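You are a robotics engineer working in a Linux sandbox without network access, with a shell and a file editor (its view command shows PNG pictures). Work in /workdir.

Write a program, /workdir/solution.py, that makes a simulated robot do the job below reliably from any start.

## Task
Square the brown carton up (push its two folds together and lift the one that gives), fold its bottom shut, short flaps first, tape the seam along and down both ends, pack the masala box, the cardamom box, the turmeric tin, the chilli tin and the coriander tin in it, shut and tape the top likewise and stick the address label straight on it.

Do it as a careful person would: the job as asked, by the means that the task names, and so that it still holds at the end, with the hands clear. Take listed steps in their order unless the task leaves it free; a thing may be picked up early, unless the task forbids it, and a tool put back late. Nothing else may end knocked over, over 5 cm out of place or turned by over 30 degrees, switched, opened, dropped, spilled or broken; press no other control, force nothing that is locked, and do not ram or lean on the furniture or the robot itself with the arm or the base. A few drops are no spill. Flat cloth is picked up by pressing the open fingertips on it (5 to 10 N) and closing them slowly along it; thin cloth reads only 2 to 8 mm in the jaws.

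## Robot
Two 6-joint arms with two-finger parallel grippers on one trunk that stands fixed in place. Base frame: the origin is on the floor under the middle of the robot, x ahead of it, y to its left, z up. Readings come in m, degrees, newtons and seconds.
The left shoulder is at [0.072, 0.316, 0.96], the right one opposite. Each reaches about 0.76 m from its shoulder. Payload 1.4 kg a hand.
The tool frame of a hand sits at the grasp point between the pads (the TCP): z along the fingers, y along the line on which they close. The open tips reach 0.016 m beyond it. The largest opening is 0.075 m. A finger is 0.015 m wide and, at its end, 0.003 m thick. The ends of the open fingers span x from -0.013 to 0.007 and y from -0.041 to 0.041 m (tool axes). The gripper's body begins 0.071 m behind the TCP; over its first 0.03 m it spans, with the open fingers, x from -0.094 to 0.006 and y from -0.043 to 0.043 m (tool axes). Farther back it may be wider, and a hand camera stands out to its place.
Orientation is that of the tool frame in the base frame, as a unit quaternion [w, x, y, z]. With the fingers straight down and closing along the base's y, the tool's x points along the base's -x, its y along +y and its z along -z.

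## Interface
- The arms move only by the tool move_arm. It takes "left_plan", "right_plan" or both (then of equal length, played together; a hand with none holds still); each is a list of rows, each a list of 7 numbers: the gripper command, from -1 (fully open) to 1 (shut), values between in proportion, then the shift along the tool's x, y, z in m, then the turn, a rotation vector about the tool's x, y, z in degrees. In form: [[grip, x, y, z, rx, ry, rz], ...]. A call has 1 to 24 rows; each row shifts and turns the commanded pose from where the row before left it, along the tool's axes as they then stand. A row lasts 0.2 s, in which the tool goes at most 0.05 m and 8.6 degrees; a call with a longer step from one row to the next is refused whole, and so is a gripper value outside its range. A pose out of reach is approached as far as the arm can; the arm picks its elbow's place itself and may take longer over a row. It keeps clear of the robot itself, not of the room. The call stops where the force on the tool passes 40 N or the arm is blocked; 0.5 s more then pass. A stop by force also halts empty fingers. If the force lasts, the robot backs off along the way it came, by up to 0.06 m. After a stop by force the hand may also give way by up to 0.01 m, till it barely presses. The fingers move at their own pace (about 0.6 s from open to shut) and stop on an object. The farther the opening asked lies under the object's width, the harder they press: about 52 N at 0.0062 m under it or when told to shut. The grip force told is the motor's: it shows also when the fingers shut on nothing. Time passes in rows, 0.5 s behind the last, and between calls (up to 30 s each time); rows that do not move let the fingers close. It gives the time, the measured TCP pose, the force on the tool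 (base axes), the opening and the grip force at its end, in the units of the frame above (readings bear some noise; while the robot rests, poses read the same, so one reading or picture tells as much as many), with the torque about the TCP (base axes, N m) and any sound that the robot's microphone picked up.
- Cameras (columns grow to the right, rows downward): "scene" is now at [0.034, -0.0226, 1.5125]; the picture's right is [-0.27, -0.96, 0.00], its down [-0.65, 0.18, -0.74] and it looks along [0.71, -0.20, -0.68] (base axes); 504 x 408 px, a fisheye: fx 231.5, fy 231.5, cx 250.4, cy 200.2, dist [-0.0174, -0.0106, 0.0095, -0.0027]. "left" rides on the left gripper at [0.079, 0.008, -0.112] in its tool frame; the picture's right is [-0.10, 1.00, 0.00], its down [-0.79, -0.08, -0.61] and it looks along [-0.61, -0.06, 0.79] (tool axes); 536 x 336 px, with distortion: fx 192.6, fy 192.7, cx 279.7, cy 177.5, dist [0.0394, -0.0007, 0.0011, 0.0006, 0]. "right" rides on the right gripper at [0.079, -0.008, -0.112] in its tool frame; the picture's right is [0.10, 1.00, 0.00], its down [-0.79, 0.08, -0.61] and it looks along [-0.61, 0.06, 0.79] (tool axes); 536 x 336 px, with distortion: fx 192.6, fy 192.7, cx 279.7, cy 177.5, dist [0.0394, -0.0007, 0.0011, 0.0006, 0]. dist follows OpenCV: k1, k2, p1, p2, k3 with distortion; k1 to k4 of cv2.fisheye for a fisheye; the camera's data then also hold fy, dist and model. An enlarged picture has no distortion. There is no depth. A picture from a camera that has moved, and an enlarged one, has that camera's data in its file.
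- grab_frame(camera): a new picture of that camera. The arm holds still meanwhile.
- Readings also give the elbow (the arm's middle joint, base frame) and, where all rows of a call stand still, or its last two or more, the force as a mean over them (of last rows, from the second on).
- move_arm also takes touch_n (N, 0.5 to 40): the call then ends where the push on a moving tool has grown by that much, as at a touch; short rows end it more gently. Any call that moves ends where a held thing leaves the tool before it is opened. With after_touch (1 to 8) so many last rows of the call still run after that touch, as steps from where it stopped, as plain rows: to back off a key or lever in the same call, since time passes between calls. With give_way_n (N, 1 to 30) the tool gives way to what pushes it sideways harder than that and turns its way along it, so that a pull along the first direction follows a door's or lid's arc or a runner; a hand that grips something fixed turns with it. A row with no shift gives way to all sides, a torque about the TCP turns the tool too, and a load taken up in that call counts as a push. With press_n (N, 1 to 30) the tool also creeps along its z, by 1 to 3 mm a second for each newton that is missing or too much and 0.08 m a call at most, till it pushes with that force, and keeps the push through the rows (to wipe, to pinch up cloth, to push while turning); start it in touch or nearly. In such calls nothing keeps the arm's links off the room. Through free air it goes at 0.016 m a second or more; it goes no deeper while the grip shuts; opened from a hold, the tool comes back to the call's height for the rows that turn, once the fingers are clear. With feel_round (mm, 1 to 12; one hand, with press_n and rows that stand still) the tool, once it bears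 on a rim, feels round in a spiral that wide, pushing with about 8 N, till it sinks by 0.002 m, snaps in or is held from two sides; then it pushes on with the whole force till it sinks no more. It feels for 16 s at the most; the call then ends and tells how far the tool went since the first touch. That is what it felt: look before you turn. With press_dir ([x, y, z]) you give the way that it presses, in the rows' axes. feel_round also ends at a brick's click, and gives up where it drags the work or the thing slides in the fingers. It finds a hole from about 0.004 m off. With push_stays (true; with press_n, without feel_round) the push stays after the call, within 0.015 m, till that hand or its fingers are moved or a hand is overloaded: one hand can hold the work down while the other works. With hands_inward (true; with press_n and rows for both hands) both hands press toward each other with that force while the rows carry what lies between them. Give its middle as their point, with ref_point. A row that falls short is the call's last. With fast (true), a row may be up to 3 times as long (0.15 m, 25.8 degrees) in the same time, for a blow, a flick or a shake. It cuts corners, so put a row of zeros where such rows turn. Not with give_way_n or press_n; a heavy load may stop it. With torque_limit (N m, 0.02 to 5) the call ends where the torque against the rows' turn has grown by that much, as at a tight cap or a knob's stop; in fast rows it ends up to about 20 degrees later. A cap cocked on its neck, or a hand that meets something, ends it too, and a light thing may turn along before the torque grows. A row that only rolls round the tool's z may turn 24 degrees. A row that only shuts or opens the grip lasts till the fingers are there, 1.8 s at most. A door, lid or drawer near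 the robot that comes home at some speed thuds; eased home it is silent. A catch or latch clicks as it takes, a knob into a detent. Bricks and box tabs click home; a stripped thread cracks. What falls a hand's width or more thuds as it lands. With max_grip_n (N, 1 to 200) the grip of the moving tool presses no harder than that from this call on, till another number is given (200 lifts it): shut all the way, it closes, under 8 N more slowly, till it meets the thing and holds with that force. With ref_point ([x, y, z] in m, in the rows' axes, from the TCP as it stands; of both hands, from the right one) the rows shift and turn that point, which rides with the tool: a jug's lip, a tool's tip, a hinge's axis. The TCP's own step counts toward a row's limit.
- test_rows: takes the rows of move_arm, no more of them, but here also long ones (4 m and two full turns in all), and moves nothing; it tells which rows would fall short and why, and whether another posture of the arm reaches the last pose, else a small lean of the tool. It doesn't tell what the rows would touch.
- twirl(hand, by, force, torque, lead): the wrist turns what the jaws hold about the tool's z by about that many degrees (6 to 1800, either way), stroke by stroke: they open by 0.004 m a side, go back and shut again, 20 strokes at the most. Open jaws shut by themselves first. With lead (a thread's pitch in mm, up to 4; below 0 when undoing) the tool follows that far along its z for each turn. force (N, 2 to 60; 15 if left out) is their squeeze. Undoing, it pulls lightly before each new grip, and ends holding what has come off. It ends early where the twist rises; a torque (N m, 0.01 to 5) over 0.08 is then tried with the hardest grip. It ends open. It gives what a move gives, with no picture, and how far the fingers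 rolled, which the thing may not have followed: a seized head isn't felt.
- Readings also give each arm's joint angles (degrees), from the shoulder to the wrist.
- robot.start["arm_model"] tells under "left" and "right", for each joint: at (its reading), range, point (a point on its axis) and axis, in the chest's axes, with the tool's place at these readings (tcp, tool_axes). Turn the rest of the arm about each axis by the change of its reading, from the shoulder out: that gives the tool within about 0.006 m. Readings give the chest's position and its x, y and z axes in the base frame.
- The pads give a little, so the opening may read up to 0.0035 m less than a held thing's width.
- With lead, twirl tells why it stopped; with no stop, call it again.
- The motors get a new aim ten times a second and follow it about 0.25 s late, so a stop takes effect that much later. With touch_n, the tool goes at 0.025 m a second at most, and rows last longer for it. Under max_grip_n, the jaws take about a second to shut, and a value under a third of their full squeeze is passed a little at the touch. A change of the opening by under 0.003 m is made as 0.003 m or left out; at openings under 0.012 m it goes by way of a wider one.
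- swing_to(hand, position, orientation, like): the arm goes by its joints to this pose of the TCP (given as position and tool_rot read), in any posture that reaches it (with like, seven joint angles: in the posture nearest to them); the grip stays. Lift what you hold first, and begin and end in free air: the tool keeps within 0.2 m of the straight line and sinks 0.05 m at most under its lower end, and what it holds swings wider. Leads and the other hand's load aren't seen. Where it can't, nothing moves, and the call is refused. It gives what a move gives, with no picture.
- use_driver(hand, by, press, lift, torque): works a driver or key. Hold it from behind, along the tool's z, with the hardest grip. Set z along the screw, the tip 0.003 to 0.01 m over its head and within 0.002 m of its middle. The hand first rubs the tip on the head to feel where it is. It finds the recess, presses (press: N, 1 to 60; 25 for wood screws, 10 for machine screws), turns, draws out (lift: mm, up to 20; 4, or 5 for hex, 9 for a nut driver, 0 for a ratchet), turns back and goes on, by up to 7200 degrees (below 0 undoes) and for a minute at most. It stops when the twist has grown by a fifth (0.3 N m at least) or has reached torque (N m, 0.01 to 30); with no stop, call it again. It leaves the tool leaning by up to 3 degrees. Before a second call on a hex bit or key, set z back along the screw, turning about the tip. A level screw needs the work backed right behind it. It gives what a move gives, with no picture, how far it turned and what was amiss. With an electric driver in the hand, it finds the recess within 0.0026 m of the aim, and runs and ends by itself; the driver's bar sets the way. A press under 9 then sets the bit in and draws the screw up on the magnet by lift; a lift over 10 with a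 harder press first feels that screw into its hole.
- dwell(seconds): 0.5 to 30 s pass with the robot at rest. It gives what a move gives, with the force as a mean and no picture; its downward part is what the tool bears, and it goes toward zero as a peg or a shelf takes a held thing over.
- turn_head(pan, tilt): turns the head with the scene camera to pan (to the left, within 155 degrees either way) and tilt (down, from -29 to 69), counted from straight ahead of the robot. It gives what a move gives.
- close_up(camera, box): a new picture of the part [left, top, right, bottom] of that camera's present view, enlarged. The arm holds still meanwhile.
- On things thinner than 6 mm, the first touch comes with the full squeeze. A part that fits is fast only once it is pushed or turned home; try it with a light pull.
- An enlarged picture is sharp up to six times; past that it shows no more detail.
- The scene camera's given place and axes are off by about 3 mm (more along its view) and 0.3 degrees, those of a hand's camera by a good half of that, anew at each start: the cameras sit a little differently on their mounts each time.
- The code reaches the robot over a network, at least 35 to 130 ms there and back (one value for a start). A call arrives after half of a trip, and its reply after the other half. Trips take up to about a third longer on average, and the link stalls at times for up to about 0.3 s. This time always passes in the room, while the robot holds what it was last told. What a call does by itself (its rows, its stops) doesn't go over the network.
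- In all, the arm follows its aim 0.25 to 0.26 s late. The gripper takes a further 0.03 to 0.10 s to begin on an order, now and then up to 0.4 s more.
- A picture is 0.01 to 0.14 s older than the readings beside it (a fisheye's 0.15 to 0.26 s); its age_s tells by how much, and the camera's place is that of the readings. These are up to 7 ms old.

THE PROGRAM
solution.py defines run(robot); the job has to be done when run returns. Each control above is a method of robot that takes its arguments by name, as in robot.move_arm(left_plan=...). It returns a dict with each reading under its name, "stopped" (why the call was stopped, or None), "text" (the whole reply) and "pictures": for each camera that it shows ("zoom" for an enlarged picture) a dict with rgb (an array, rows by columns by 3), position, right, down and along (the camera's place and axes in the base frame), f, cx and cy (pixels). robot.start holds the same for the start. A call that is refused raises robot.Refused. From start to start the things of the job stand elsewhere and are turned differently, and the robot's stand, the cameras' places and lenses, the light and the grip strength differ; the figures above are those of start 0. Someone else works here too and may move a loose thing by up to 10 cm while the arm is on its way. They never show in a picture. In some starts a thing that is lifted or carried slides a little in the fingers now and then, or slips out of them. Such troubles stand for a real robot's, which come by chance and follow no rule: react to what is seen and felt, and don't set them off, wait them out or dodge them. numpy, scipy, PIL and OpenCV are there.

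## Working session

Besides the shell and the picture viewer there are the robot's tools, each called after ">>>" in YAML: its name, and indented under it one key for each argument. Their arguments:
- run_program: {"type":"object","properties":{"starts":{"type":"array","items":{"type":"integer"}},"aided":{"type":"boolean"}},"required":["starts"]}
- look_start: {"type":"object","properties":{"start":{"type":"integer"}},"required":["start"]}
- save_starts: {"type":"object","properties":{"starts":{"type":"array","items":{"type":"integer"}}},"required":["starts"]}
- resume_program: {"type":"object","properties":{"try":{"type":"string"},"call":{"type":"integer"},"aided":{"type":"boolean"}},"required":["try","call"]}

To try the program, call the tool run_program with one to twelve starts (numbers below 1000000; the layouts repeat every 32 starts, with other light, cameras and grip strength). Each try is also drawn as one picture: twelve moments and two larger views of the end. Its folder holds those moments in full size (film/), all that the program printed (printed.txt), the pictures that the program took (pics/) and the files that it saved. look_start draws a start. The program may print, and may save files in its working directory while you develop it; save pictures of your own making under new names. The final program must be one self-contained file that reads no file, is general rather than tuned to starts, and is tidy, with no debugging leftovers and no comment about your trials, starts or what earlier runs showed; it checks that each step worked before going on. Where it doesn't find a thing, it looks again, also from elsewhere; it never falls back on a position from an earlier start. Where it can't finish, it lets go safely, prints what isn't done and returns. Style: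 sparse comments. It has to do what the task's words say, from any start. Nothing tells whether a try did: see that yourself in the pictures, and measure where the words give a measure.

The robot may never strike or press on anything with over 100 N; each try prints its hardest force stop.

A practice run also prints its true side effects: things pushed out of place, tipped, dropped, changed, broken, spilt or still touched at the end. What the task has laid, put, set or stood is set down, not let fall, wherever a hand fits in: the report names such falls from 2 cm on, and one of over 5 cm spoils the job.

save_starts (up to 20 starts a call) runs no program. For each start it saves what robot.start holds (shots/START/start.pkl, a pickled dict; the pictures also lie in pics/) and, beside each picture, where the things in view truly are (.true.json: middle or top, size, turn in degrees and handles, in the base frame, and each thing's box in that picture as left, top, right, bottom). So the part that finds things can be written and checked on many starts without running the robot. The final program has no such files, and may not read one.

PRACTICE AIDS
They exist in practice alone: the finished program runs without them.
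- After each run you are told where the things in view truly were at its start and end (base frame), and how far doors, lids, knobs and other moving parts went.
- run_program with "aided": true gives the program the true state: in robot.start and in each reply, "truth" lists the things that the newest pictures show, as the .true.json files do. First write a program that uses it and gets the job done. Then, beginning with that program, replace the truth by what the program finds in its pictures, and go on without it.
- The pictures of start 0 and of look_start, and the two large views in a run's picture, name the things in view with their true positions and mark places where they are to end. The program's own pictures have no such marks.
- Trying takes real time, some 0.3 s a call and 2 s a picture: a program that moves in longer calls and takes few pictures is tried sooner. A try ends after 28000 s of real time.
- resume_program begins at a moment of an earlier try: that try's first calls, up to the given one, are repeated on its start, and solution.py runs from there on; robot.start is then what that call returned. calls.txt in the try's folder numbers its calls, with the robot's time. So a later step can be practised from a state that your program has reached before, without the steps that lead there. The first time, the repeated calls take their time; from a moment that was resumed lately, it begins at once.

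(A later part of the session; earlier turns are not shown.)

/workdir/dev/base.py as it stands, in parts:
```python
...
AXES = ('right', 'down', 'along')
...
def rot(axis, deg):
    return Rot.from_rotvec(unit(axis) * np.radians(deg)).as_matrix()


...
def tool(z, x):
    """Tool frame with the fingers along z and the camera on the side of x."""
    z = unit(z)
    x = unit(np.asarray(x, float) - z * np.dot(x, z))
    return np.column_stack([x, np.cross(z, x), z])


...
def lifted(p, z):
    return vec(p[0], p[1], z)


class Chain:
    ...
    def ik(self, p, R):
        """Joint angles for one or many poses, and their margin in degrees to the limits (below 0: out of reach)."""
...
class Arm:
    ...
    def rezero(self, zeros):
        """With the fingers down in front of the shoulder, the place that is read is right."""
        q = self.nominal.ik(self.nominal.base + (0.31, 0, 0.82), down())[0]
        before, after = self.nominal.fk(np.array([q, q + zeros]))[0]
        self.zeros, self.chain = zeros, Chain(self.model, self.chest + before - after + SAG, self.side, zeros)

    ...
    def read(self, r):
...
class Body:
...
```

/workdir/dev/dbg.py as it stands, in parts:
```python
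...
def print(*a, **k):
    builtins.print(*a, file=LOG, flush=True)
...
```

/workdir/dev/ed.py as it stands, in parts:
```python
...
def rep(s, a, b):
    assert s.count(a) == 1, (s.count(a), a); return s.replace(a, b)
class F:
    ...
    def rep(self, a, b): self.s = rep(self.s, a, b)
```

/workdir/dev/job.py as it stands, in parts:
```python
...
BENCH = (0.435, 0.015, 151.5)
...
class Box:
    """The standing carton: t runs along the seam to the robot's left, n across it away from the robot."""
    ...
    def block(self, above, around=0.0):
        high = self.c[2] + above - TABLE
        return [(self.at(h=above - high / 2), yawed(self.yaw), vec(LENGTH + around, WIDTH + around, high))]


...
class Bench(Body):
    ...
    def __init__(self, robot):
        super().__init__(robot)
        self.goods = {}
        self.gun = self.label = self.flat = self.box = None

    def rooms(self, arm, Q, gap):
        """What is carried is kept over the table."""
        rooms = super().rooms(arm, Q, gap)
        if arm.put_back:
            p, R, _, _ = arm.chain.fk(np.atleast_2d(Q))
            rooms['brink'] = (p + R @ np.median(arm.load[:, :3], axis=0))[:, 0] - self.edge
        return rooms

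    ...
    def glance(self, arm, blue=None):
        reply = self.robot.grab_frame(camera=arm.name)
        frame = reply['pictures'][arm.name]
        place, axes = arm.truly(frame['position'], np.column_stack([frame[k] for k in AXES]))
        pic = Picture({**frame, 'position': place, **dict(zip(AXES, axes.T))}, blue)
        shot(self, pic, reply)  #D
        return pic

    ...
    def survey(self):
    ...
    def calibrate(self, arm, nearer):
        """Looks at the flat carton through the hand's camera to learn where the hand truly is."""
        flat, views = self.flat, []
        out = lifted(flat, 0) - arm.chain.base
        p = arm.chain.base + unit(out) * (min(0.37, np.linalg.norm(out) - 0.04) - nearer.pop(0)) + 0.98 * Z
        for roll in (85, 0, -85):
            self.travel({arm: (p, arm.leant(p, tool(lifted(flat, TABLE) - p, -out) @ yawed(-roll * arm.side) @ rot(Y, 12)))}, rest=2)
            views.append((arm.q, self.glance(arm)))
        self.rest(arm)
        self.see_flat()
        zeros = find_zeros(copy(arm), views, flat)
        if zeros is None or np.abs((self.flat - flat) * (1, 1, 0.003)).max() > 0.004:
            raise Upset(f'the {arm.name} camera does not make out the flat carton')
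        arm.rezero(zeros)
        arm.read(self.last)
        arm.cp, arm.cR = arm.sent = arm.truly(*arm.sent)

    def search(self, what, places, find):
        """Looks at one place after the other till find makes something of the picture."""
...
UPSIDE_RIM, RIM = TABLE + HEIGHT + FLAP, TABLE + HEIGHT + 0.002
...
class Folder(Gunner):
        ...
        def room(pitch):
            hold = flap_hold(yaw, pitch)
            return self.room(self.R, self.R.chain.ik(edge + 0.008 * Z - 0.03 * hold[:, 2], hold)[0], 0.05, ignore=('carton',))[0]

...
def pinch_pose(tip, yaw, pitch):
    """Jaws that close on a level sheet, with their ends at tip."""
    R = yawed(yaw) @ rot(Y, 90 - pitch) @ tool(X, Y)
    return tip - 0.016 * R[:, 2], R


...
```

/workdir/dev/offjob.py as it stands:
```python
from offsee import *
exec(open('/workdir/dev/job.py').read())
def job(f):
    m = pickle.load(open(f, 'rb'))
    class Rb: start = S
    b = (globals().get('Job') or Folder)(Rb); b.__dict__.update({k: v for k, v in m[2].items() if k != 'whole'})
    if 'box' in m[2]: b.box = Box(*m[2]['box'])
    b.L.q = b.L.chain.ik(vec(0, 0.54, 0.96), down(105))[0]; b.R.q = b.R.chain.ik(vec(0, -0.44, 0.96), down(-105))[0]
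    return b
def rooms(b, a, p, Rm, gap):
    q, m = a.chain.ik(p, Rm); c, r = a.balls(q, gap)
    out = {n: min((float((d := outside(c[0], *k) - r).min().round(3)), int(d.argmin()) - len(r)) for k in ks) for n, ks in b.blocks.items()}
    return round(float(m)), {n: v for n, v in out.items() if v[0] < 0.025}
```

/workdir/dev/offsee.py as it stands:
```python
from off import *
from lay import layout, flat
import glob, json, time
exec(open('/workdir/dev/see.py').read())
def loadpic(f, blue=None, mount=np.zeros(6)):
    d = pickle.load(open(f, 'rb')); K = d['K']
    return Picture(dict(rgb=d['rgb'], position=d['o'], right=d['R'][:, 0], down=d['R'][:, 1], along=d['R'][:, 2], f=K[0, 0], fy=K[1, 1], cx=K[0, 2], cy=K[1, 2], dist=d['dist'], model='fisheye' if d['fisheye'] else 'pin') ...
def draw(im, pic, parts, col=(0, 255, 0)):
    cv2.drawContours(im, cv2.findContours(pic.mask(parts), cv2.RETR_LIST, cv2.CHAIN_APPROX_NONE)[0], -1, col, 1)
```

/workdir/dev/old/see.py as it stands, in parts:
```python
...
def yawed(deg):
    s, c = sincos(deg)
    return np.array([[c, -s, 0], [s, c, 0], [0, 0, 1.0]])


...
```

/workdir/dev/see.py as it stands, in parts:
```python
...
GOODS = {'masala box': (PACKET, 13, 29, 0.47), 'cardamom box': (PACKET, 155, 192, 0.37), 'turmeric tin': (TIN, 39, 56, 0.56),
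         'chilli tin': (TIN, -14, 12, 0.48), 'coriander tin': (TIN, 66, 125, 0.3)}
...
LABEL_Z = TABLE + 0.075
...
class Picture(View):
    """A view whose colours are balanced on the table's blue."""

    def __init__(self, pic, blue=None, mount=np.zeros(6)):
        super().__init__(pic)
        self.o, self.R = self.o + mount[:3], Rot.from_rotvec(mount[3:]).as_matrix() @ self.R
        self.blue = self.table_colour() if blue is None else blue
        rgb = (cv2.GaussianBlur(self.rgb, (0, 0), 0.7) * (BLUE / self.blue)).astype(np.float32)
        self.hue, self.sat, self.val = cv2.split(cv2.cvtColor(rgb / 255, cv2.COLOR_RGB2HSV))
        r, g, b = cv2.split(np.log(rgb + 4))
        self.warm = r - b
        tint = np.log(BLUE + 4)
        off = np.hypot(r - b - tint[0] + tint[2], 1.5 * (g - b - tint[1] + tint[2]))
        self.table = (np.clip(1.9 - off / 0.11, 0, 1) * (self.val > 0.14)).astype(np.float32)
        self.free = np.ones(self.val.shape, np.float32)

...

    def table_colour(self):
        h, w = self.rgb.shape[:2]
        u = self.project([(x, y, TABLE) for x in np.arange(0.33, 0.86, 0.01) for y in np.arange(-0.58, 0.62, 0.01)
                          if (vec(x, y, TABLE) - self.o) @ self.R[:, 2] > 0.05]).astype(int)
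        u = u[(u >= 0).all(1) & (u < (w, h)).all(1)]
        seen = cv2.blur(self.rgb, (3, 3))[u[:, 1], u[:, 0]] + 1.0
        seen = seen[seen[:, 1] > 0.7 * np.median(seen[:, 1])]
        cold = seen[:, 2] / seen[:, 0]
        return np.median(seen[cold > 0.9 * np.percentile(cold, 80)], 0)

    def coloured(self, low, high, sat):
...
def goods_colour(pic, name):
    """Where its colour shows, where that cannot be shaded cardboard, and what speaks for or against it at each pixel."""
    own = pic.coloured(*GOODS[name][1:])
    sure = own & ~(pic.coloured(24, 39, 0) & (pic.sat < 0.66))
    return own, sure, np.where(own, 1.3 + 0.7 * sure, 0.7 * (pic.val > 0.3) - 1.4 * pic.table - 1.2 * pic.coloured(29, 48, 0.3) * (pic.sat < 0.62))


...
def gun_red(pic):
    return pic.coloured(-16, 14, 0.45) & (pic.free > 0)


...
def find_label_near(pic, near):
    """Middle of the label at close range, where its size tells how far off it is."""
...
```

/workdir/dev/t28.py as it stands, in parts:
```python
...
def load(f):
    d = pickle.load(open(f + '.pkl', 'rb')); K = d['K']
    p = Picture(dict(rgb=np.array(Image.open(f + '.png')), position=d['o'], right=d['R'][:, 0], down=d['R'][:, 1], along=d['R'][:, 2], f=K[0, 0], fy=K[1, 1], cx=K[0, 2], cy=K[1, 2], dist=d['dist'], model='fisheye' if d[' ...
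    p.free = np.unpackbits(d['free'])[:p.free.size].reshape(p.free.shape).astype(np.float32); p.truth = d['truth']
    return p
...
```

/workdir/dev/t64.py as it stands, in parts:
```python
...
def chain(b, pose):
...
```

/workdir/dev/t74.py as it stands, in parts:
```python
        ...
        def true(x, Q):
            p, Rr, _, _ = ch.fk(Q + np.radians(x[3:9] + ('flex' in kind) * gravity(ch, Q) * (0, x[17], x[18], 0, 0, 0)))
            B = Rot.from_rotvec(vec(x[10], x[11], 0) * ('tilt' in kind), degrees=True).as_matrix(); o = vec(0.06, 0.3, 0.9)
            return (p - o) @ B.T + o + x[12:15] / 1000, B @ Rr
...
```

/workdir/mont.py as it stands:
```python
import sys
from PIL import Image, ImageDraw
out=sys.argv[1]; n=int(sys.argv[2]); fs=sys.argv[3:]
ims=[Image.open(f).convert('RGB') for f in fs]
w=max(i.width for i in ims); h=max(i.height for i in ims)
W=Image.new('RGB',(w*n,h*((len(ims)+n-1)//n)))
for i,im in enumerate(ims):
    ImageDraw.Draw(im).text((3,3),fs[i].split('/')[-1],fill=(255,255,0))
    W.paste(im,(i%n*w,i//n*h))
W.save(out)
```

```bash
cd /workdir/dev; sed -n 300,480p see.py
```

```text
        if pic.share(score, placed([CORNERS * LABEL], pose, LABEL_Z)) > 0.5:
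            ends = [pic.share(dark, placed([CORNERS * (0.02, 0.1, 0) + s * 0.072 * X], pose, LABEL_Z)) for s in (1, -1)]
            return vec(*pose[:2], wrap(pose[2] + 180 * (ends[1] > ends[0] + 0.2 or pose[2] > 90 and ends[0] < ends[1] + 0.2)))


FLAT = [CORNERS * (HEIGHT + 2 * FLAP, LENGTH + WIDTH - 0.002, 0.004) + 0.006 * Z]


def find_flat(pic, where):
    """Pose of the flat carton; with yaw 0 the fold that lifts is on the right."""
    score = pic.card() - 1.5 * pic.coloured(0, 60, 0.62)
    guesses = [(*p[:2], a) for area, p in pic.blobs(score > 0.5, TABLE) if area > 0.03 and where(p) for a in range(-90, 90, 10)]
    if guesses:
        pose = pic.fit(score, lambda x: placed(FLAT, x), guesses, (0.016, 0.016, 5), 6)
        slots = [min(pic.share(pic.val, placed([CORNERS * (0.05, 0.003, 0) + (x, y, 0.01)], pose)) for y in s * np.arange(0.023, 0.048, 0.002))
                 for s in (1, -1) for x in (-0.09, 0.09)]
        if pic.share(score, placed(FLAT, pose)) > 0.4:
            return vec(*pose[:2], wrap(pose[2] + 180 * (sum(slots[2:]) < 0.85 * sum(slots[:2]))))


FLAT_EDGE = np.array([[(s * 0.125, y, 0.013 if y < 0 else 0.0065 + 0.003 * s), s * X] for s in (1, -1) for y in np.linspace(-0.175, 0.175, 32) if abs(y) > 0.045]
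                     + [[(x, s * (0.1825 + 0.0025 * (abs(x) < HEIGHT / 2)), 0.0105 - 0.0025 * s), s * Y] for s in (1, -1) for x in np.linspace(-0.11, 0.11, 20)])


def find_outline(pic, at, out, span):
    """Where, along out from each of these points, the cardboard ends and the table begins, and whether that shows."""
    k = np.arange(-span - 0.012, span + 0.012, 0.001)
    uv = pic.project(at[:, None] + k[:, None] * out[:, None]).astype(np.float32)
    card, table, warm = (cv2.remap(v, uv, None, cv2.INTER_LINEAR) for v in (np.maximum(pic.card(), 0), pic.table, pic.rgb @ np.float32([1, 0, -1])))
    step = cv2.blur(card, (9, 1))[:, 5:-19] * cv2.blur(table, (9, 1))[:, 19:-5]
    fall = np.clip(warm[:, 9:-15] - warm[:, 15:-9], 0.01, None) ** 3 * (step + 1e-6) * (np.abs(k[12:-12] - k[12 + step.argmax(1), None]) < 0.008)
    return pic.project(at + out * (fall @ k[12:-12] / fall.sum(1))[:, None]), step.max(1) > 0.45


def find_zeros(arm, views, flat):
    """The joint zeros with which the hand's pictures, each taken at its joint angles, agree with the flat carton's outline."""
    Q, pics = np.array([q for q, _ in views]), [pic for _, pic in views]
    places, axes = np.array([pic.o for pic in pics]), np.array([pic.R for pic in pics])
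    spread = np.r_[np.radians([0.5, 0.3, 0.3, 3, 3, 3]), 0.0012, 0.0012, 0.7, 0.002, 0.002, 0.002]

    def pose(x):
        arm.rezero(x[:6])
        for pic, o, R in zip(pics, *arm.converted(Q, places + axes @ x[9:], axes, 1)):
            pic.o, pic.R = o, R
        return placed([FLAT_EDGE[:, 0]], flat + x[6:9])[0], FLAT_EDGE[:, 1] @ yawed(flat[2] + x[8]).T

    def misses(x):
        at, out = pose(x)
        return np.concatenate([((pic.on_plane(uv, at[:, 2:]) - at) * out).sum(1)[shows] for pic, (uv, shows) in zip(pics, seen)])

    x = np.zeros(12)
    for span in (0.06, 0.02, 0.008):
        seen = [find_outline(pic, *pose(x), span) for pic in pics]
        x = least_squares(lambda x: np.r_[misses(x) / 0.008, x / spread], x, x_scale=spread, loss='soft_l1').x
    print('zeros', arm.name, np.degrees(x[:6]).round(2), (x[6:] * (1000, 1000, 1, 1000, 1000, 1000)).round(1), len(misses(x)), round(1000 * np.median(np.abs(misses(x))), 2))  #D
    return x[:6] if (np.abs(misses(x)) < 0.003).sum() > max(60, 0.6 * len(misses(x))) else None


def tube_shape(pose):
    """The carton on its long wall, with the short walls raised by pose[3]; x, y and yaw are those that it had when flat."""
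    s, c = sincos(pose[3])
    ends = ((LENGTH + WIDTH) / 2, (WIDTH - LENGTH) / 2)
    return placed([np.array([(x, y - up * WIDTH * c + 0.0015 * np.sign(y), up * (WIDTH * s + 0.004))
                             for x in (-HEIGHT / 2 - FLAP, HEIGHT / 2 + FLAP) for y in ends for up in (0, 1)])], pose)


def carton_places(pic, score, z, near):
    return [p for area, p in pic.blobs(score * pic.free > 0.5, z)[:2] if area > 0.01 and np.linalg.norm(p[:2] - near[:2]) < 0.3]


def find_tube(pic, near):
    score = pic.card() - 1.5 * pic.coloured(0, 60, 0.62)
    places = [near, *(p + d * Y for p in carton_places(pic, score, TABLE + 0.05, near) for d in (-0.06, -0.03, 0))]
    guesses = [(*p[:2], near[2] + turn, a) for p in places for turn in (-10, 0, 10) for a in range(2, 100, 14)]
    pose = pic.fit(score, lambda x: tube_shape((*x[:3], min(x[3], 100))), guesses, (0.012, 0.012, 4, 6))
    return pose if pic.share(score, tube_shape(pose)) > 0.5 else None


def box_shape(pose, rim):
    """The standing carton: x, y, yaw, its shear, and how far the flaps lean in (short left and right, long far and near)."""
    long, short = (LENGTH / 2 + 0.002) * X, yawed(-pose[3]) @ Y * -(WIDTH / 2 + 0.002)
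    parts = [] if rim > TABLE + 0.15 else [np.array([i * long + j * short for i in (-1, 1) for j in (-1, 1)])]
    for angle, middle, half in zip(pose[4:], (long, -long, short, -short), (short, -short, -long, long)):
        s, c = sincos(min(angle, 90))
        lean, top = (FLAP - 0.002) * (c * Z - s * unit(np.cross(Z, half))), (rim - TABLE) * Z
        parts.append(np.array([middle + k * half + h for k in (-1, 1) for h in (0 * Z, top)]))
        parts.append(np.array([middle + k * (half - 0.005 * unit(half)) + top + h for k in (-1, 1) for h in (0 * Z, lean)]))
    return placed(parts, pose)


def carton_score(pic):
    return (2 * np.clip(pic.card(), 0, 1) - np.clip(pic.val / 0.15 - 0.6, 0, 1) - 2 * pic.coloured(-20, 18, 0.5)).astype(np.float32)


def upended_shape(pose):
    """The carton on its end, open toward the robot."""
    return placed([CORNERS * (FLAP + HEIGHT, WIDTH + 0.004, LENGTH + 0.004)], pose, TABLE + LENGTH / 2)


def find_upended(pic, near):
    score = carton_score(pic)
    guesses = [(*p[:2], near[2] + turn) for p in (near, *carton_places(pic, score, TABLE + 0.15, near)) for turn in range(-40, 41, 10)]
    pose = pic.fit(score, upended_shape, guesses, (0.012, 0.012, 5))
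    return pose if pic.share(score, upended_shape(pose)) > 0.5 else None


def find_box(pic, near, rim, flaps, span=45):
    score = carton_score(pic)
    loose = max(flaps[:2]) < 55 and rim > TABLE + 0.15
    places = [near, *carton_places(pic, score, (rim + TABLE) / 2 + 0.02, near)]
    guesses = [(*p[:2], near[2] + turn, shear, *flaps) for p in places for turn in range(-span, span + 1, 15) for shear in (0, -30, 30)[:1 + 2 * loose]]
    pose = pic.fit(score, lambda x: box_shape(x, rim), guesses, (0.012, 0.012, 5, 6 * loose, 0, 0, 0, 0), 3, 1 + span // 15)
    guesses = [pose] + [(*pose[:6], a, b) for a in (0, 25, 50) for b in (0, 25, 50) if min(flaps[:2]) > 60 > max(flaps[2:])]
    pose = pic.fit(score, lambda x: box_shape(x, rim), guesses, (0.004, 0.004, 2, 2 * loose, *(10 * (a < 60) for a in flaps)), 4, 3)
    pose[2] = near[2] + wrap(pose[2] - near[2], 180)
    return pose if pic.share(score, box_shape(pose, rim)) > 0.5 else None


def flaps_raised(pic, pose, rim):
    """How much cardboard shows where each long flap would stick out, if it had sprung back."""
    shut, far, near = (pic.mask(box_shape((*pose, 0, 90, 90, *flaps), rim)) for flaps in ((90, 90), (47, 90), (90, 47)))
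    around = (cv2.dilate(shut, np.ones((7, 7), np.uint8)) == 0) * pic.free
    return [(np.clip(pic.card(), 0, 1) * around * up).sum() / ((around * up).sum() + 20) for up in (far, near)]


def tape_along(pic, pose, rim):
    """How much richer in colour the seam is than the flaps beside it, at seven places."""
    def colour(s, w):
        return cv2.mean(pic.sat, pic.mask(placed([CORNERS * (0.02, 0.016, 0) + (s, w, 0.003)], pose, rim)))[0]

    return np.array([colour(s, 0) - (colour(s, 0.055) + colour(s, -0.055)) / 2 for s in np.linspace(-0.098, 0.098, 7)])


def evenly_lit(pic, parts):
    dark, bright = np.percentile(pic.val[pic.mask(parts) > 0], (20, 90))
    return dark > 0.8 * bright


def find_label_near(pic, near):
    """Middle of the label at close range, where its size tells how far off it is."""
    score = 2.0 * cv2.morphologyEx(((pic.val > 0.45) & (pic.sat < 0.2)).astype(np.uint8), cv2.MORPH_CLOSE, np.ones((9, 9), np.uint8)) - 1
    middle = lifted(near, LABEL_Z)

    def shape(x):
        return [placed([CORNERS * LABEL], x, LABEL_Z)[0] + x[3] * unit(middle - pic.o)]

    x = pic.fit(score, shape, [(*near, 0)], (0.006, 0.006, 4, 0.01))
    if pic.share(score, shape(x)) > 0.75 and abs(wrap(x[2] - near[2])) < 12:
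        return shape(x)[0].mean(0)


def label_shape(edge, yaw, slope, droop):
    """The label leads off from the middle of its held edge at that slope, and bends down by droop."""
    s, c = sincos(slope + droop * (1 - np.linspace(0.93, 0.07, 7) ** 3))
    spine = np.vstack([np.zeros(3), np.cumsum(np.c_[c, 0 * c, -s], 0) * LABEL[0] / 7])
    return placed([np.array([p + k * LABEL[1] * Y for p in pair for k in (-0.5, 0.5)]) for pair in zip(spine, spine[1:])], (*edge[:2], yaw), edge[2])


def paper(pic):
    """Speaks for the printed label or for the carton at each pixel."""
    white = cv2.morphologyEx(((pic.val > 0.42) & (pic.sat < 0.24) & (pic.table < 0.1)).astype(np.uint8), cv2.MORPH_CLOSE, np.ones((7, 7), np.uint8))
    return np.where(white, 1, -np.abs(pic.card()))


def find_held_label(pic, edge, yaw):
    """The middle of the held edge, and the yaw."""
    score = paper(pic)

    def shape(x):
        return label_shape(edge + (*x[:2], 0), yaw + x[2], *x[3:])

    x = pic.fit(score, shape, [(a, b, 0, 24, 30) for a in (-0.012, 0, 0.012) for b in (-0.012, 0, 0.012)], (0.004, 0.004, 3, 6, 8))
    print('held label', x.round(3), pic.share(score, shape(x)))  #D
    return vec(*(edge[:2] + x[:2]), yaw + x[2]) if pic.share(score, shape(x)) > 0.5 else None


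def find_stuck_label(pic, near, z):
    score = paper(pic)
    guesses = [near + (x, y, a) for x in (-0.03, 0, 0.03) for y in (-0.03, 0, 0.03) for a in (-15, 0, 15)]
    pose = pic.fit(score, lambda x: placed([CORNERS * LABEL], x, z), guesses, (0.008, 0.008, 4))
    return pose, pic.share(score, placed([CORNERS * LABEL], pose, z))
```

```bash
cd /workdir/dev; cat > t81.py <<'EOF'
from t28 import *
def load2(f, blue):
    d = pickle.load(open(f + '.pkl', 'rb')); K = d['K']
    p = Picture(dict(rgb=np.array(Image.open(f + '.png')), position=d['o'], right=d['R'][:, 0], down=d['R'][:, 1], along=d['R'][:, 2], f=K[0, 0], fy=K[1, 1], cx=K[0, 2], cy=K[1, 2], dist=d['dist']), blue)
    p.free = np.unpackbits(d['free'])[:p.free.size].reshape(p.free.shape).astype(np.float32)
    return p
for d in sorted(glob.glob('/workdir/runs/13[37]_*')):
    cal=[k['blue'] for f in sorted(glob.glob(d+'/p*_calibrate.pkl')) if (k:=pickle.load(open(f,'rb')))['o'][2]<1.3]
    if len(cal)<6: continue
    tint={'L':cal[1],'R':cal[-2]}
    out=[]
    for f in sorted(glob.glob(d+'/p*.pkl')):
        n=f.split('/')[-1][5:-4]
        if n in ('take_gun','in_hand'):
            a,b=load(f[:-4]),load2(f[:-4],tint['R'])
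            x,y=gun_red(a),gun_red(b); out.append('g%d'%(100*(x&y).sum()/max((x|y).sum(),1)))
        elif n=='pick':
            a,b=load(f[:-4]),load2(f[:-4],tint['L'])
            x,y=(np.array([goods_colour(p,k)[0] for k in GOODS]) for p in (a,b)); out.append('p%d'%(100*(x&y).sum()/max((x|y).sum(),1)))
        elif n=='pinch_label':
            a,b=load(f[:-4]),load2(f[:-4],tint['R'])
            m=pickle.load(open(sorted(glob.glob(d+'/mark_*'))[0],'rb'))[2]['label']
            x,y=(find_label_near(p,m) for p in (a,b)); out.append('l'+str(None if x is None or y is None else round(1000*np.linalg.norm(x-y),1)))
    print(d[-3:],' '.join(o for o in out if o not in ('g100','g99')))
EOF
python3 t81.py 2>&1 | grep -v '^label'
```

```text
110 p98 g96 g95 g96 g96 g96 g97 g97 g97
111 p94 p98 g98 g98 g97 g97 g97 g97 g98 p99 p99 p94 p99 p98
112 p98 p96 p97 g98 g97 g97 g96 g96 g96 g96 g96 g97 g97 g97 g97 g97 p86 p97 p97 p97 p98 p98
113 p93 p89 p88 g95 g96 g95 g95 g96 g96 g97 g96 g96 g97 p97 p40 p98 p96 p99 p97 g98 g97 g97 g97 g96 g97 lNone lNone
114 p92 p94 p90
115 p97 p97 p98 p90 p97 g98 g97 g95 g96 g96 g96 g96 p97 p96 p96 p99 p97 p97 g98 g98 g98 g97 g98 g98 g98 l0.9 l1.6
116 p98 p92 p96 p87 g98 g96 g96 g96 g95 g96 p96 p97 p97 p98 p98 g98 g97 g97 g97 g97 g98 lNone lNone
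117 p96 p95 p88 g98 g97 g97 g97 g97 g97 g98 g98 g98 g98 g98 p85 p91 p96 p96 p98 p93 p99 p95 g98 g98 g98 g98 g98 g89 l2.9 l2.5
118 p99 p95 p91 p89 g98 g98 g97 g97 g97 g96 g96 p96 p96 p97 p98 p98 g98 g98 g98 g97 g98 g98 l0.0 l0.5
119 p90 p82 p94 g97 g97 g96 g96 g96 g96 g96 g97 g97 g97 g97 g97 g97 p92 p97 p96 p98 p98 g98 g97 g97 g97 g97 g97 g92 l0.1 l1.1
120 p89 p47 p94 g98 g98 g98 g98 g97 g98 p93 p86 p97 p93 p96 g98 g98 g98 g98 g98 g98 l2.5 lNone
138 p93 p99 p94 g95 g98 g98 g98 g98 g98 g98 g98 g98 g98 g98
121 p93 p96 p87 g98 g98 g98 g98 g98 p93 p98 p94 p97 p90 p96 g98 g98 g98 g98 g98 g98 l0.3 l0.3
122 p97 p96 g98 g98 g98 g97 g97 g97 g97 g97 g97 g97 g96 g96 g97 p99 p98 p99 p94 p95 g98 g97 g97 g97 g98 l2.5 l1.6
123 p98 p98 p96 g98 g98 g94 g95 g95 g94 g94 p92 p95 p94 p97 p96 g98 g95 g96 g96 g96 g95 g98 l2.7 l3.3
125 p99 p96 p96 g98 g96 g96 g96 g96 g97 p97 p97 p93 p97 p99 p98 g98 g98 g98 g98 g98 g98
126 p87 p89 p86 p87
127 p94 p83 g96 g96 g96 g94 g96 p100 p95 p97 p98 p97 p97 g96 g97 g97 g96 g97 l3.1 lNone
128 p90 g98 g96 g96 g96 g96 g96 g97 g97 g98 g97 g97 g97 g97 g97 p95 p91 p96 p95 p96 p97 g98 g98 g98 g97 g97 l2.8 l1.0
129 p97 p97 g94 g95 g95 g95 g95 p97 p96 p99 p97 p95 g96 g95 g95 g95 g95 l2.4 l2.1
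130 p86 p88 p98 g8 g8 g10 g8
131 p92 p82 p93 g98 g98 g96 g96 g95 g95 g96 p94 p99 p96 p98 p99 p92 g98 g97 g97 g97 g96 g97 g98 l1.8 l2.5
132 p95 p90 g97 g98 g96 g97 g97 g97 g97 p98 p97 p99 p99 p99 p97 g98 g97 g98 g98 g98 g98 g88 l0.3 l1.7
133 p96 p98 p96 g98 g98 g98 g98 g98 p97 p96 p98 p98 p91 p93 g98 g98 g98 g98 g98 g90 l0.6 l0.5
```

```bash
cd /workdir/dev; cat mk.sh e1.py; grep -n "def mark\|def stages\|def restore" -A32 dbg.py | head -90; cat ed.py
```

```text
#!/bin/bash
cd /workdir/dev; cat base.py see.py job.py dbg.py "$@" > /workdir/solution.py; python3 -m py_compile /workdir/solution.py; python3 -m pyflakes /workdir/solution.py 2>/dev/null
ALL = ['survey', 'square', 'park_gun', 'stand_tube', 'crease_flaps', 'shut_short', 'shut_bottom', 'tape_seam', 'turn_over', 'spread_flaps', 'pack', 'shut_top', 'tape_seam2', 'return_gun', 'turn_box', 'take_label', 'stick_label']
def run(robot):
    stages(Job(robot), ALL, LAST)
99:def mark(b, name):
100-    b.go(b.R)
101-    d = {k: v for k, v in b.__dict__.items() if k not in ('robot', 'L', 'R', 'last', 'whole', 'box', 'picture')}
102-    d['whole'] = {k: getattr(b.whole, k) for k in ('o', 'R', 'K', 'fisheye', 'dist', 'blue', 'rgb')}
103-    if getattr(b, 'box', None): d['box'] = (*b.box.c[:2], b.box.yaw, b.box.c[2])
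104-    arms = [{k: getattr(x, k) for k in ('cp', 'cR', 'sent', 'trim', 'twist', 'grip', 'load', 'zeros')} for x in (b.L, b.R)]
105-    pickle.dump((_key(b), name, d, arms, b.robot.n), open('mark_%03d_%s.pkl' % (b.robot.n, name), 'wb'))
106-    print('== %s @%d t=%.0f cpu=%.0f' % (name, b.robot.n, b.last['t'], time.process_time()))
107-def resume(b):
108-    b.robot = Counted(b.robot)
109-    if b.last['t'] < 0.5: return None
110-    best = min(((np.abs(m[0] - _key(b)).sum(), i, m) for i, m in enumerate(pickle.load(open(f, 'rb')) for f in sorted(glob.glob('/workdir/runs/*/mark_*.pkl'))[::-1][:500])), key=lambda k: (round(k[0], 3), k[1]))
111-    _, name, d, arms, b.robot.n = best[2]
112-    w = Picture.__new__(Picture); w.__dict__.update(d['whole']); d['whole'] = w
113-    if 'box' in d: d['box'] = Box(*d['box'])
114-    d['blocks']['trunk'] = b.blocks['trunk']
115-    if 'box' in d and d['box'].c[2] < 0.87: d['box'].c[2] = RIM
116-    b.__dict__.update(d); b.note_card(*b.card)
117-    for x, s in zip((b.L, b.R), arms):
118-        x.__dict__.update(s)
119-        if 'zeros' in s: x.rezero(x.zeros); x.read(b.last)
120-        elif ZEROS: x.rezero(np.radians(ZEROS[x.name])); x.read(b.last); x.cp, x.cR = x.sent = x.truly(*x.sent)
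121-    print('resumed after', name, round(best[0], 4))
122-    if name in ('crease_flaps', 'shut_short', 'spread_flaps'):
123-        b.see_box(b.box.c[2], tuple(b.flaps)); b.true_tube(tuple(b.flaps))
124-    return name
125-import builtins
126-LOG = open('log.txt', 'w')
127-def print(*a, **k):
128-    builtins.print(*a, file=LOG, flush=True)
129:def stages(b, names, last=None):
130-    done = resume(b)
131-    for name in names[names.index(done) + 1 if done else 0:]:
132-        try: getattr(b, name.rstrip('0123456789'))()
133-        except (Failed, Upset) as e:
134-            builtins.print('FAILED', name, e); print('FAILED', name, e); b.look(vec(0.42, 0, 0.8), 110); tr(b, 'now', 'brown carton'); return
135-        mark(b, name)
136-        if name == last: return
def sub(s, a, b, new):
    assert s.count(a) == 1, (s.count(a), a)
    i = s.index(a); j = s.index(b, i); return s[:i] + new + s[j:]
def rep(s, a, b):
    assert s.count(a) == 1, (s.count(a), a); return s.replace(a, b)
class F:
    def __init__(self, name): self.name = name
    def __enter__(self): self.s = open(self.name).read(); return self
    def __exit__(self, t, *a):
        if t is None: open(self.name, 'w').write(self.s)
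    def sub(self, a, b, new): self.s = sub(self.s, a, b, new)
    def rep(self, a, b): self.s = rep(self.s, a, b)
```

```bash
cd /workdir/dev; python3 - <<'EOF'
from ed import *
with F('see.py') as f:
    f.rep("def __init__(self, pic, blue=None, mount=np.zeros(6)):","def __init__(self, pic, blue=None, mount=np.zeros(6), like=None):")
    f.rep("self.table_colour() if blue is None","self.table_colour(like) if blue is None")
    f.rep("def table_colour(self):","def table_colour(self, like):")
    f.rep("""        return np.median(seen[cold > 0.9 * np.percentile(cold, 80)], 0)
""","""        blue = np.median(seen[cold > 0.9 * np.percentile(cold, 80)], 0)
        return blue if like is None or np.ptp(np.log(blue / like)) < 0.15 else like
""")
with F('job.py') as f:
    f.rep("        self.goods = {}\n","        self.goods, self.blues = {}, {}\n")
    f.rep("**dict(zip(AXES, axes.T))}, blue)","**dict(zip(AXES, axes.T))}, blue, like=self.blues.get(arm.name))")
    f.rep("""        arm.rezero(zeros)
        arm.read(self.last)
""","""        self.blues[arm.name] = views[1][1].blue
        arm.rezero(zeros)
        arm.read(self.last)
""")
EOF
cat > t82.py <<'EOF'
from offjob import *
import json
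b=job(glob.glob('/workdir/runs/137_start125/mark_659*')[0])
print(b.label)
for pitch in (45,55,65,35):
    aim,Q=pinch_pose(lifted(b.label,LABEL_Z)-(0.057-0.013)*yawed(b.label[2])@X,b.label[2],pitch)
    for back in (0,0.05):
        q,m=b.R.chain.ik(aim-back*Q[:,2],Q); print(pitch,back,round(m),np.degrees(q).round(),{k:round(v[0],3) for k,v in b.rooms(b.R,q,0.045).items() if v[0]<0.03})
for s in range(32):
    f=glob.glob(f'/workdir/shots/{s}/pics/*scene.true.json')
    if f:
        t=json.load(open(f[0])); t=t if isinstance(t,list) else t.get('things',t)
        print(s,[(k['name'],np.round(k.get('centre',k.get('top')),3).tolist(),k.get('turn',k.get('yaw'))) for k in t if 'label' in k['name']])
EOF
python3 t82.py; cd ..; python3 mont.py /tmp/m.png 2 $(ls runs/137_start125/*see_feeder.png | head -2)
```

```text
[  0.29   -0.395 -19.875]
45 0 -8 [-56. -38. 183.  -4.  65.  63.] {'upper arm': np.float64(0.006), 'trunk': np.float64(-0.021), 'feeder': np.float64(0.005)}
45 0.05 0 [-74. -66. 175.  40.  55.  46.] {'upper arm': np.float64(-0.018), 'trunk': np.float64(-0.032)}
55 0 -18 [-65.   6. 193. -64.  55.  60.] {'upper arm': np.float64(0.002), 'trunk': np.float64(-0.037), 'feeder': np.float64(0.002)}
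55 0.05 -6 [-95. -61. 181.  40.  38.  24.] {'upper arm': np.float64(-0.031), 'trunk': np.float64(-0.029)}
65 0 -126 [ -74. -214.  189.  153.   43.   60.] {'upper arm': np.float64(-0.065), 'trunk': np.float64(-0.055), 'feeder': np.float64(-0.002)}
65 0.05 -6 [-116.   -8.  181.   20.   26.  -14.] {'upper arm': np.float64(-0.011), 'trunk': np.float64(-0.036)}
35 0 0 [-49. -33. 175.   7.  74.  66.] {'upper arm': np.float64(0.025), 'trunk': np.float64(-0.024), 'feeder': np.float64(0.007)}
35 0.05 7 [-57. -54. 168.  37.  70.  58.] {'upper arm': np.float64(0.013), 'trunk': np.float64(-0.021)}
0 [('address label', [0.406, -0.443, 0.815], -112.0), ('label feeder', [0.43, -0.453, 0.777], -112.0)]
1 [('address label', [0.345, -0.41, 0.815], -82.0)]
2 [('address label', [0.397, -0.371, 0.815], -89.0)]
3 [('address label', [0.494, -0.416, 0.815], -95.0)]
4 [('address label', [0.405, -0.43, 0.815], -90.0), ('label feeder', [0.431, -0.43, 0.777], -90.0)]
5 [('address label', [0.404, -0.446, 0.815], -85.0), ('label feeder', [0.43, -0.444, 0.777], -85.0)]
6 [('address label', [0.433, -0.562, 0.815], -62.0)]
7 [('address label', [0.405, -0.43, 0.815], -90.0)]
8 [('address label', [0.361, -0.486, 0.815], -98.0), ('label feeder', [0.386, -0.49, 0.777], -98.0)]
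9 []
10 [('address label', [0.345, -0.5, 0.815], -75.0)]
11 [('address label', [0.452, -0.529, 0.815], -67.0), ('label feeder', [0.476, -0.519, 0.777], -67.0)]
12 [('address label', [0.538, -0.506, 0.815], -126.0)]
13 [('address label', [0.505, -0.38, 0.815], -90.0), ('label feeder', [0.531, -0.38, 0.777], -90.0)]
14 [('address label', [0.505, -0.43, 0.815], -90.0), ('label feeder', [0.531, -0.43, 0.777], -90.0)]
15 [('address label', [0.458, -0.487, 0.815], -112.0), ('label feeder', [0.482, -0.497, 0.777], -112.0)]
16 [('address label', [0.595, -0.447, 0.815], -126.0)]
17 [('address label', [0.455, -0.48, 0.815], -90.0)]
18 [('address label', [0.521, -0.416, 0.815], -78.0)]
19 [('address label', [0.497, -0.418, 0.815], -62.0), ('label feeder', [0.52, -0.406, 0.777], -62.0)]
20 [('address label', [0.472, -0.471, 0.815], -101.0), ('label feeder', [0.498, -0.476, 0.777], -101.0)]
21 [('address label', [0.324, -0.373, 0.815], -89.0)]
22 [('address label', [0.5, -0.396, 0.815], -103.0)]
23 [('address label', [0.355, -0.43, 0.815], -90.0), ('label feeder', [0.381, -0.43, 0.777], -90.0)]
24 [('address label', [0.268, -0.523, 0.815], -61.0)]
25 [('address label', [0.455, -0.48, 0.815], -90.0), ('label feeder', [0.481, -0.48, 0.777], -90.0)]
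26 [('address label', [0.405, -0.48, 0.815], -90.0), ('label feeder', [0.431, -0.48, 0.777], -90.0)]
27 [('address label', [0.413, -0.384, 0.815], -111.0), ('label feeder', [0.437, -0.393, 0.777], -111.0)]
28 [('address label', [0.405, -0.43, 0.815], -90.0), ('label feeder', [0.431, -0.43, 0.777], -90.0)]
29 []
30 [('address label', [0.24, -0.48, 0.815], -97.0)]
31 []
```

View /tmp/m.png

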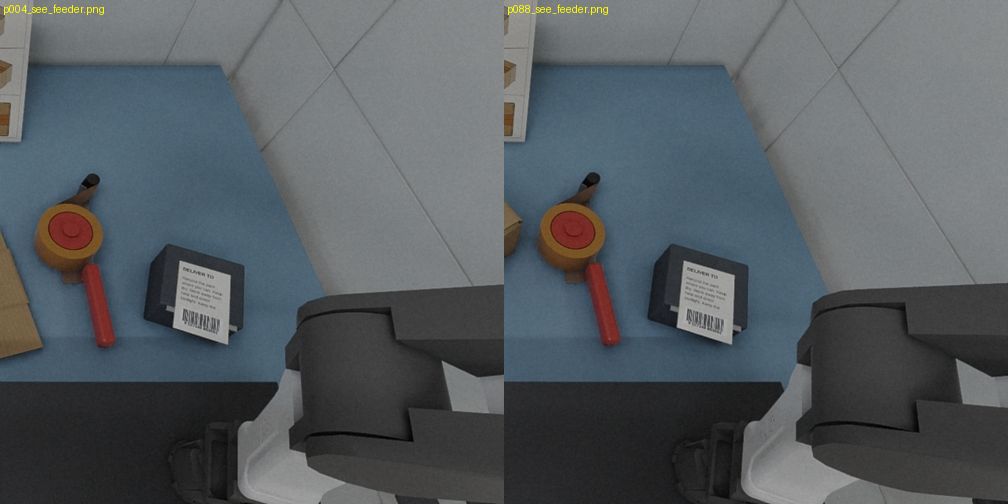

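```bash
cd /workdir/dev; cat > t83.py <<'EOF'
from offjob import *
import re
marks={}
for f in sorted(glob.glob('/workdir/runs/*/mark_*survey.pkl')):
    marks[int(re.search(r'start(\d+)',f).group(1))%32]=f
def pp(tip,yaw,pitch,skew,flip):
    R = yawed(yaw) @ rot(Y, 90 - pitch) @ rot(Z, skew) @ tool(X, flip*Y)
    return tip - 0.016 * R[:, 2], R
if __name__=='__main__':
  for s in sorted(marks):
    b=job(marks[s]); b.blocks['trunk']=Body(b.robot).blocks['trunk']; b.box=Box(*BENCH[:2],208,RIM); b.blocks['carton']=b.box.block(0)
    for n in GOODS: b.blocks.pop(n,None)
    out=[]
    for flip in (1,-1):
      for skew in (0,-15,15,-30,30,-45,45,-60,60):
        aim,Q=pp(lifted(b.label,LABEL_Z)-(0.057-0.013)*yawed(b.label[2])@X,b.label[2],45,skew,flip)
        P=np.array([aim,aim-0.05*Q[:,2],aim+yawed(b.label[2])@(-0.05,0,0.09)])
        q,m=b.R.chain.ik(P,np.array([Q]*3)); r=b.room(b.R,q,0.045,ignore=('feeder',)); rf=b.rooms(b.R,q,0.045)['feeder']
        out.append(f"{skew*1}{'f'*(flip<0)}:{m.min():.0f}/{1000*r.min():.0f}/{1000*rf.min():.0f}")
        if skew==0 and flip==1 and m.min()>10 and r.min()>0.02: break
      else: continue
      break
    print(s,b.label.round(3),' '.join(out))
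EOF
python3 t83.py
```

```text
0 [  0.405  -0.443 -22.525] 0:9/27/5 -15:8/27/4 15:17/27/3 -30:4/27/3 30:30/27/2 -45:-26/27/2 45:28/27/-1 -60:-62/17/1 60:21/7/-7 0f:9/27/4 -15f:17/27/3 15f:8/27/4 -30f:30/15/2 30f:3/27/3 -45f:28/-8/-1 45f:-26/27/2 -60f:21/-21/-7 60f:-62/27/1
1 [ 0.344 -0.41   9.025] 0:21/15/5 -15:7/-4/4 15:34/20/3 -30:-5/-7/3 30:17/-24/2 -45:-11/-8/2 45:1/-51/-1 -60:-8/-12/1 60:-15/-74/-7 0f:-34/-11/5 -15f:-7/-4/3 15f:-58/-2/4 -30f:-10/-8/2 30f:-59/2/3 -45f:-2/-14/-1 45f:-46/4/2 -60f:2/3/-7 60f:-33/-43/1
2 [ 0.396 -0.371 -0.125] 0:11/27/5
3 [ 0.494 -0.416 -4.5  ] 0:29/27/5
4 [ 0.405 -0.431  0.575] 0:23/27/5
5 [ 0.403 -0.447  5.   ] 0:31/27/5
6 [ 0.434 -0.563 26.9  ] 0:21/13/5 -15:35/27/4 15:-23/-26/3 -30:44/27/3 30:-36/2/8 -45:25/27/2 45:-47/21/4 -60:13/18/1 60:-56/12/-12 0f:-61/27/5 -15f:-46/27/3 15f:-55/27/4 -30f:-31/27/2 30f:-41/-3/3 -45f:-19/11/-1 45f:-53/11/5 -60f:-14/-14/-7 60f:-62/16/15
7 [ 0.404 -0.43  -0.1  ] 0:22/27/5
8 [ 0.358 -0.486 -8.   ] 0:23/27/5
9 [ 0.325 -0.477  7.475] 0:34/3/5 -15:18/4/4 15:24/9/3 -30:1/-6/3 30:7/-35/2 -45:-12/-14/2 45:-10/-64/-1 -60:-74/-50/1 60:-33/-93/-7 0f:-54/-13/5 -15f:-32/-21/3 15f:-57/12/4 -30f:-13/-15/2 30f:-52/27/3 -45f:-16/-23/-1 45f:-38/-10/2 -60f:-15/-39/-7 60f:-29/-60/1
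10 [ 0.344 -0.5   14.7  ] 0:37/27/5
11 [ 0.452 -0.531 24.175] 0:29/8/5 -15:41/27/4 15:3/-35/3 -30:36/27/3 30:-33/-36/6 -45:20/27/2 45:-45/-9/11 -60:11/22/1 60:-55/6/-6 0f:-52/27/5 -15f:-35/27/3 15f:-59/27/4 -30f:-21/27/2 30f:-49/-12/3 -45f:-12/21/-1 45f:-52/-21/2 -60f:-8/6/-7 60f:-61/-17/16
12 [  0.539  -0.506 -36.075] 0:18/27/5
13 [ 0.504 -0.38   0.175] 0:30/27/5
14 [ 0.506 -0.431  0.65 ] 0:37/27/5
15 [  0.457  -0.487 -22.   ] 0:23/27/5
16 [  0.594  -0.446 -36.55 ] 0:7/27/5 -15:-3/27/4 15:14/27/3 -30:-21/27/3 30:19/27/2 -45:-46/24/2 45:22/27/-1 -60:-58/-1/14 60:24/13/-7 0f:39/24/5 -15f:31/12/3 15f:45/27/4 -30f:17/-6/2 30f:43/27/3 -45f:-9/-13/11 45f:38/27/2 -60f:-37/-18/-1 60f:30/27/1
17 [ 0.454 -0.48  -0.2  ] 0:38/27/5
18 [ 0.521 -0.415 11.725] 0:48/27/5
19 [ 0.499 -0.419 28.6  ] 0:38/17/5 -15:44/27/4 15:23/-26/3 -30:27/27/3 30:-8/-58/2 -45:15/27/2 45:-40/-38/10 -60:11/27/1 60:-52/-12/-2 0f:-33/27/5 -15f:-18/27/3 15f:-52/27/4 -30f:-7/27/2 30f:-61/-7/3 -45f:-1/27/-1 45f:-46/-39/2 -60f:0/13/-7 60f:-60/-38/8
20 [  0.472  -0.471 -12.175] 0:28/27/5
21 [ 0.325 -0.373  0.5  ] 0:4/-11/5 -15:-7/-14/4 15:19/-11/3 -30:-11/-25/3 30:26/-10/2 -45:-26/-18/2 45:13/-44/-1 -60:-58/-14/1 60:0/-71/-7 0f:-9/-21/4 -15f:-10/-16/3 15f:-41/-17/4 -30f:-1/-9/2 30f:-62/-18/3 -45f:13/-11/-1 45f:-57/-18/2 -60f:20/-8/-7 60f:-38/-31/1
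22 [  0.501  -0.397 -12.95 ] 0:24/27/5
23 [ 0.355 -0.43   0.7  ] 0:19/15/5 -15:5/6/4 15:34/27/3 -30:-5/2/3 30:24/27/2 -45:-6/2/2 45:7/-4/-1 -60:-10/7/1 60:-11/-31/-7 0f:-14/6/4 -15f:-5/11/3 15f:-40/2/4 -30f:-4/10/2 30f:-61/9/3 -45f:4/-3/-1 45f:-55/27/2 -60f:12/-21/-7 60f:-38/8/1
24 [ 0.266 -0.523 29.825] 0:8/-10/5 -15:26/27/4 15:-9/-44/3 -30:33/10/3 30:-25/-71/2 -45:15/-31/2 45:-44/-76/-1 -60:-5/-21/1 60:-58/-70/-8 0f:-31/27/5 -15f:-42/27/3 15f:-25/23/4 -30f:-60/6/2 30f:-21/-20/3 -45f:-62/-25/-1 45f:-34/-64/2 -60f:-158/-61/-7 60f:-56/-79/1
25 [ 0.455 -0.48  -0.875] 0:37/27/5
26 [ 0.405 -0.481  0.1  ] 0:33/27/5
27 [  0.413  -0.384 -21.45 ] 0:5/27/5 -15:8/27/4 15:8/27/3 -30:-17/27/3 30:19/27/2 -45:-48/27/2 45:28/27/-1 -60:-61/-1/1 60:19/13/-7 0f:11/27/4 -15f:24/27/3 15f:5/27/4 -30f:36/10/2 30f:7/27/3 -45f:28/-10/-1 45f:-7/27/2 -60f:7/-21/-7 60f:-47/27/1
28 [ 0.404 -0.431 -0.35 ] 0:22/27/5
29 [  0.29   -0.395 -19.875] 0:-8/-32/5 -15:-11/-42/4 15:3/-29/3 -30:-46/-32/3 30:18/-20/2 -45:-53/-25/2 45:21/-13/-1 -60:-49/-16/1 60:11/-14/-7 0f:-10/-32/5 -15f:-2/-19/3 15f:-10/-35/4 -30f:12/-13/2 30f:-61/-32/3 -45f:24/-21/-1 45f:-54/-33/2 -60f:15/-19/-7 60f:-44/-30/1
30 [ 0.238 -0.482 -6.675] 0:23/1/5 -15:7/-17/4 15:20/12/3 -30:-8/-28/3 30:8/27/2 -45:-44/-55/2 45:-4/16/-1 -60:-108/-57/1 60:-15/-25/-7 0f:-55/-32/5 -15f:-60/-31/3 15f:-58/-21/4 -30f:-42/-57/2 30f:-43/2/3 -45f:-56/-49/-1 45f:-33/27/2 -60f:-5/-43/-7 60f:-26/24/1
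31 [ 0.439 -0.519 12.125] 0:41/27/5
```

```bash
cd /workdir/dev; cat > t84.py <<'EOF'
from t83 import *
for s in (29,21,24,30,9,1):
    b=job(marks[s]); b.blocks['trunk']=Body(b.robot).blocks['trunk']; b.box=Box(*BENCH[:2],208,RIM); b.blocks['carton']=b.box.block(0)
    out=[]
    for flip in (1,-1):
     for az in (0,-15,15,-30,30,-45,45):
      for pitch in (15,25,35,45,55,65,75):
       for skew in (0,-15,15,-30,30,-45,45,-60,60,-75,75):
        aim,Q=pp(lifted(b.label,LABEL_Z)-(0.057-0.013)*yawed(b.label[2])@X,b.label[2]+az,pitch,skew,flip)
        P=np.array([aim,aim-0.035*Q[:,2],aim+yawed(b.label[2])@(-0.03,0,0.09)])
        q,m=b.R.chain.ik(P,np.array([Q]*3))
        if m.min()<3: continue
        r=b.room(b.R,q,0.045,ignore=('feeder',)); rf=b.rooms(b.R,q,0.045)['feeder']
        if r.min()>0.004 and rf.min()>-0.001:
            out.append((abs(az)*2+abs(pitch-45)+abs(skew)*0.7+20*(flip<0),f"az{az} p{pitch} s{skew*1}{'f'*(flip<0)}:{m.min():.0f}/{1000*r.min():.0f}/{1000*rf.min():.0f}"))
    print(s,b.label.round(3),'; '.join(o[1] for o in sorted(out)[:14]))
EOF
python3 t84.py
```

```text
29 [  0.29   -0.395 -19.875] az0 p15 s0f:17/21/8; az0 p25 s-15f:13/15/8; az0 p35 s-30f:16/11/5; az15 p15 s0:22/12/7; az0 p15 s-15f:21/27/6; az0 p15 s15f:18/12/6; az0 p25 s-30f:22/24/7; az-15 p25 s0f:12/15/6; az-15 p35 s-15f:15/15/3; az15 p15 s-15:16/14/6; az15 p15 s15:28/11/5; az0 p15 s-30f:27/27/4; az15 p25 s30:24/6/2; az-15 p15 s0f:20/27/7
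21 [ 0.325 -0.373  0.5  ] az0 p35 s0:11/5/7; az0 p25 s0:19/27/8; az0 p35 s15:24/6/6; az0 p15 s0:27/27/8; az0 p25 s-15:12/26/8; az0 p25 s15:30/27/8; az0 p25 s0f:10/27/8; az15 p35 s0:20/9/5; az0 p15 s-15:21/27/6; az0 p15 s15:30/27/6; az15 p45 s15:32/12/1; az0 p25 s-30:8/25/7; az-15 p25 s0:14/14/6; az0 p15 s0f:16/27/8
24 [ 0.266 -0.523 29.825] az0 p35 s0:16/11/7; az0 p45 s-15:30/27/4; az0 p25 s0:20/27/9; az0 p35 s-15:35/27/6; az0 p55 s-15:24/27/1; az0 p45 s-30:33/11/3; az-15 p45 s0:25/26/3; az0 p15 s0:22/27/8; az0 p25 s-15:38/27/8; az0 p35 s-30:31/6/5; az0 p55 s-30:28/17/-0; az-15 p35 s0:27/27/5; az-15 p55 s0:21/23/0; az-15 p45 s-15:38/19/2
30 [ 0.238 -0.482 -6.675] az0 p35 s0:25/16/7; az0 p45 s15:24/12/3; az0 p25 s0:29/27/8; az0 p35 s15:24/27/6; az0 p45 s30:10/27/2; az0 p15 s0:32/27/8; az0 p25 s-15:16/6/8; az0 p25 s15:24/27/8; az0 p35 s30:12/27/5; az-15 p35 s0:16/16/5; az15 p35 s0:30/16/5; az-15 p45 s15:28/12/4; az0 p15 s-15:21/17/6; az0 p15 s15:22/27/6
9 [ 0.325 -0.477  7.475] az0 p35 s0:38/26/7; az0 p45 s-15:18/4/4; az0 p45 s15:28/14/3; az0 p25 s0:39/27/8; az0 p35 s-15:22/22/6; az0 p35 s15:27/19/6; az0 p55 s15:27/12/0; az-15 p45 s0:22/17/3; az0 p15 s0:34/27/8; az15 p45 s0:33/16/2; az0 p25 s-15:28/27/8; az0 p25 s15:24/26/8; az0 p35 s-30:8/10/5; az-15 p35 s0:28/27/5
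1 [ 0.344 -0.41   9.025] az0 p45 s0:21/15/5; az0 p35 s0:26/27/7; az0 p45 s-15:6/7/4; az0 p45 s15:38/20/3; az0 p25 s0:32/27/8; az0 p35 s-15:13/21/6; az0 p35 s15:35/27/6; az-15 p45 s0:10/8/3; az0 p15 s0:36/27/8; az15 p45 s0:33/6/2; az0 p25 s-15:21/27/8; az0 p25 s15:31/27/8; az-15 p35 s0:18/23/5; az15 p35 s0:36/27/5
```

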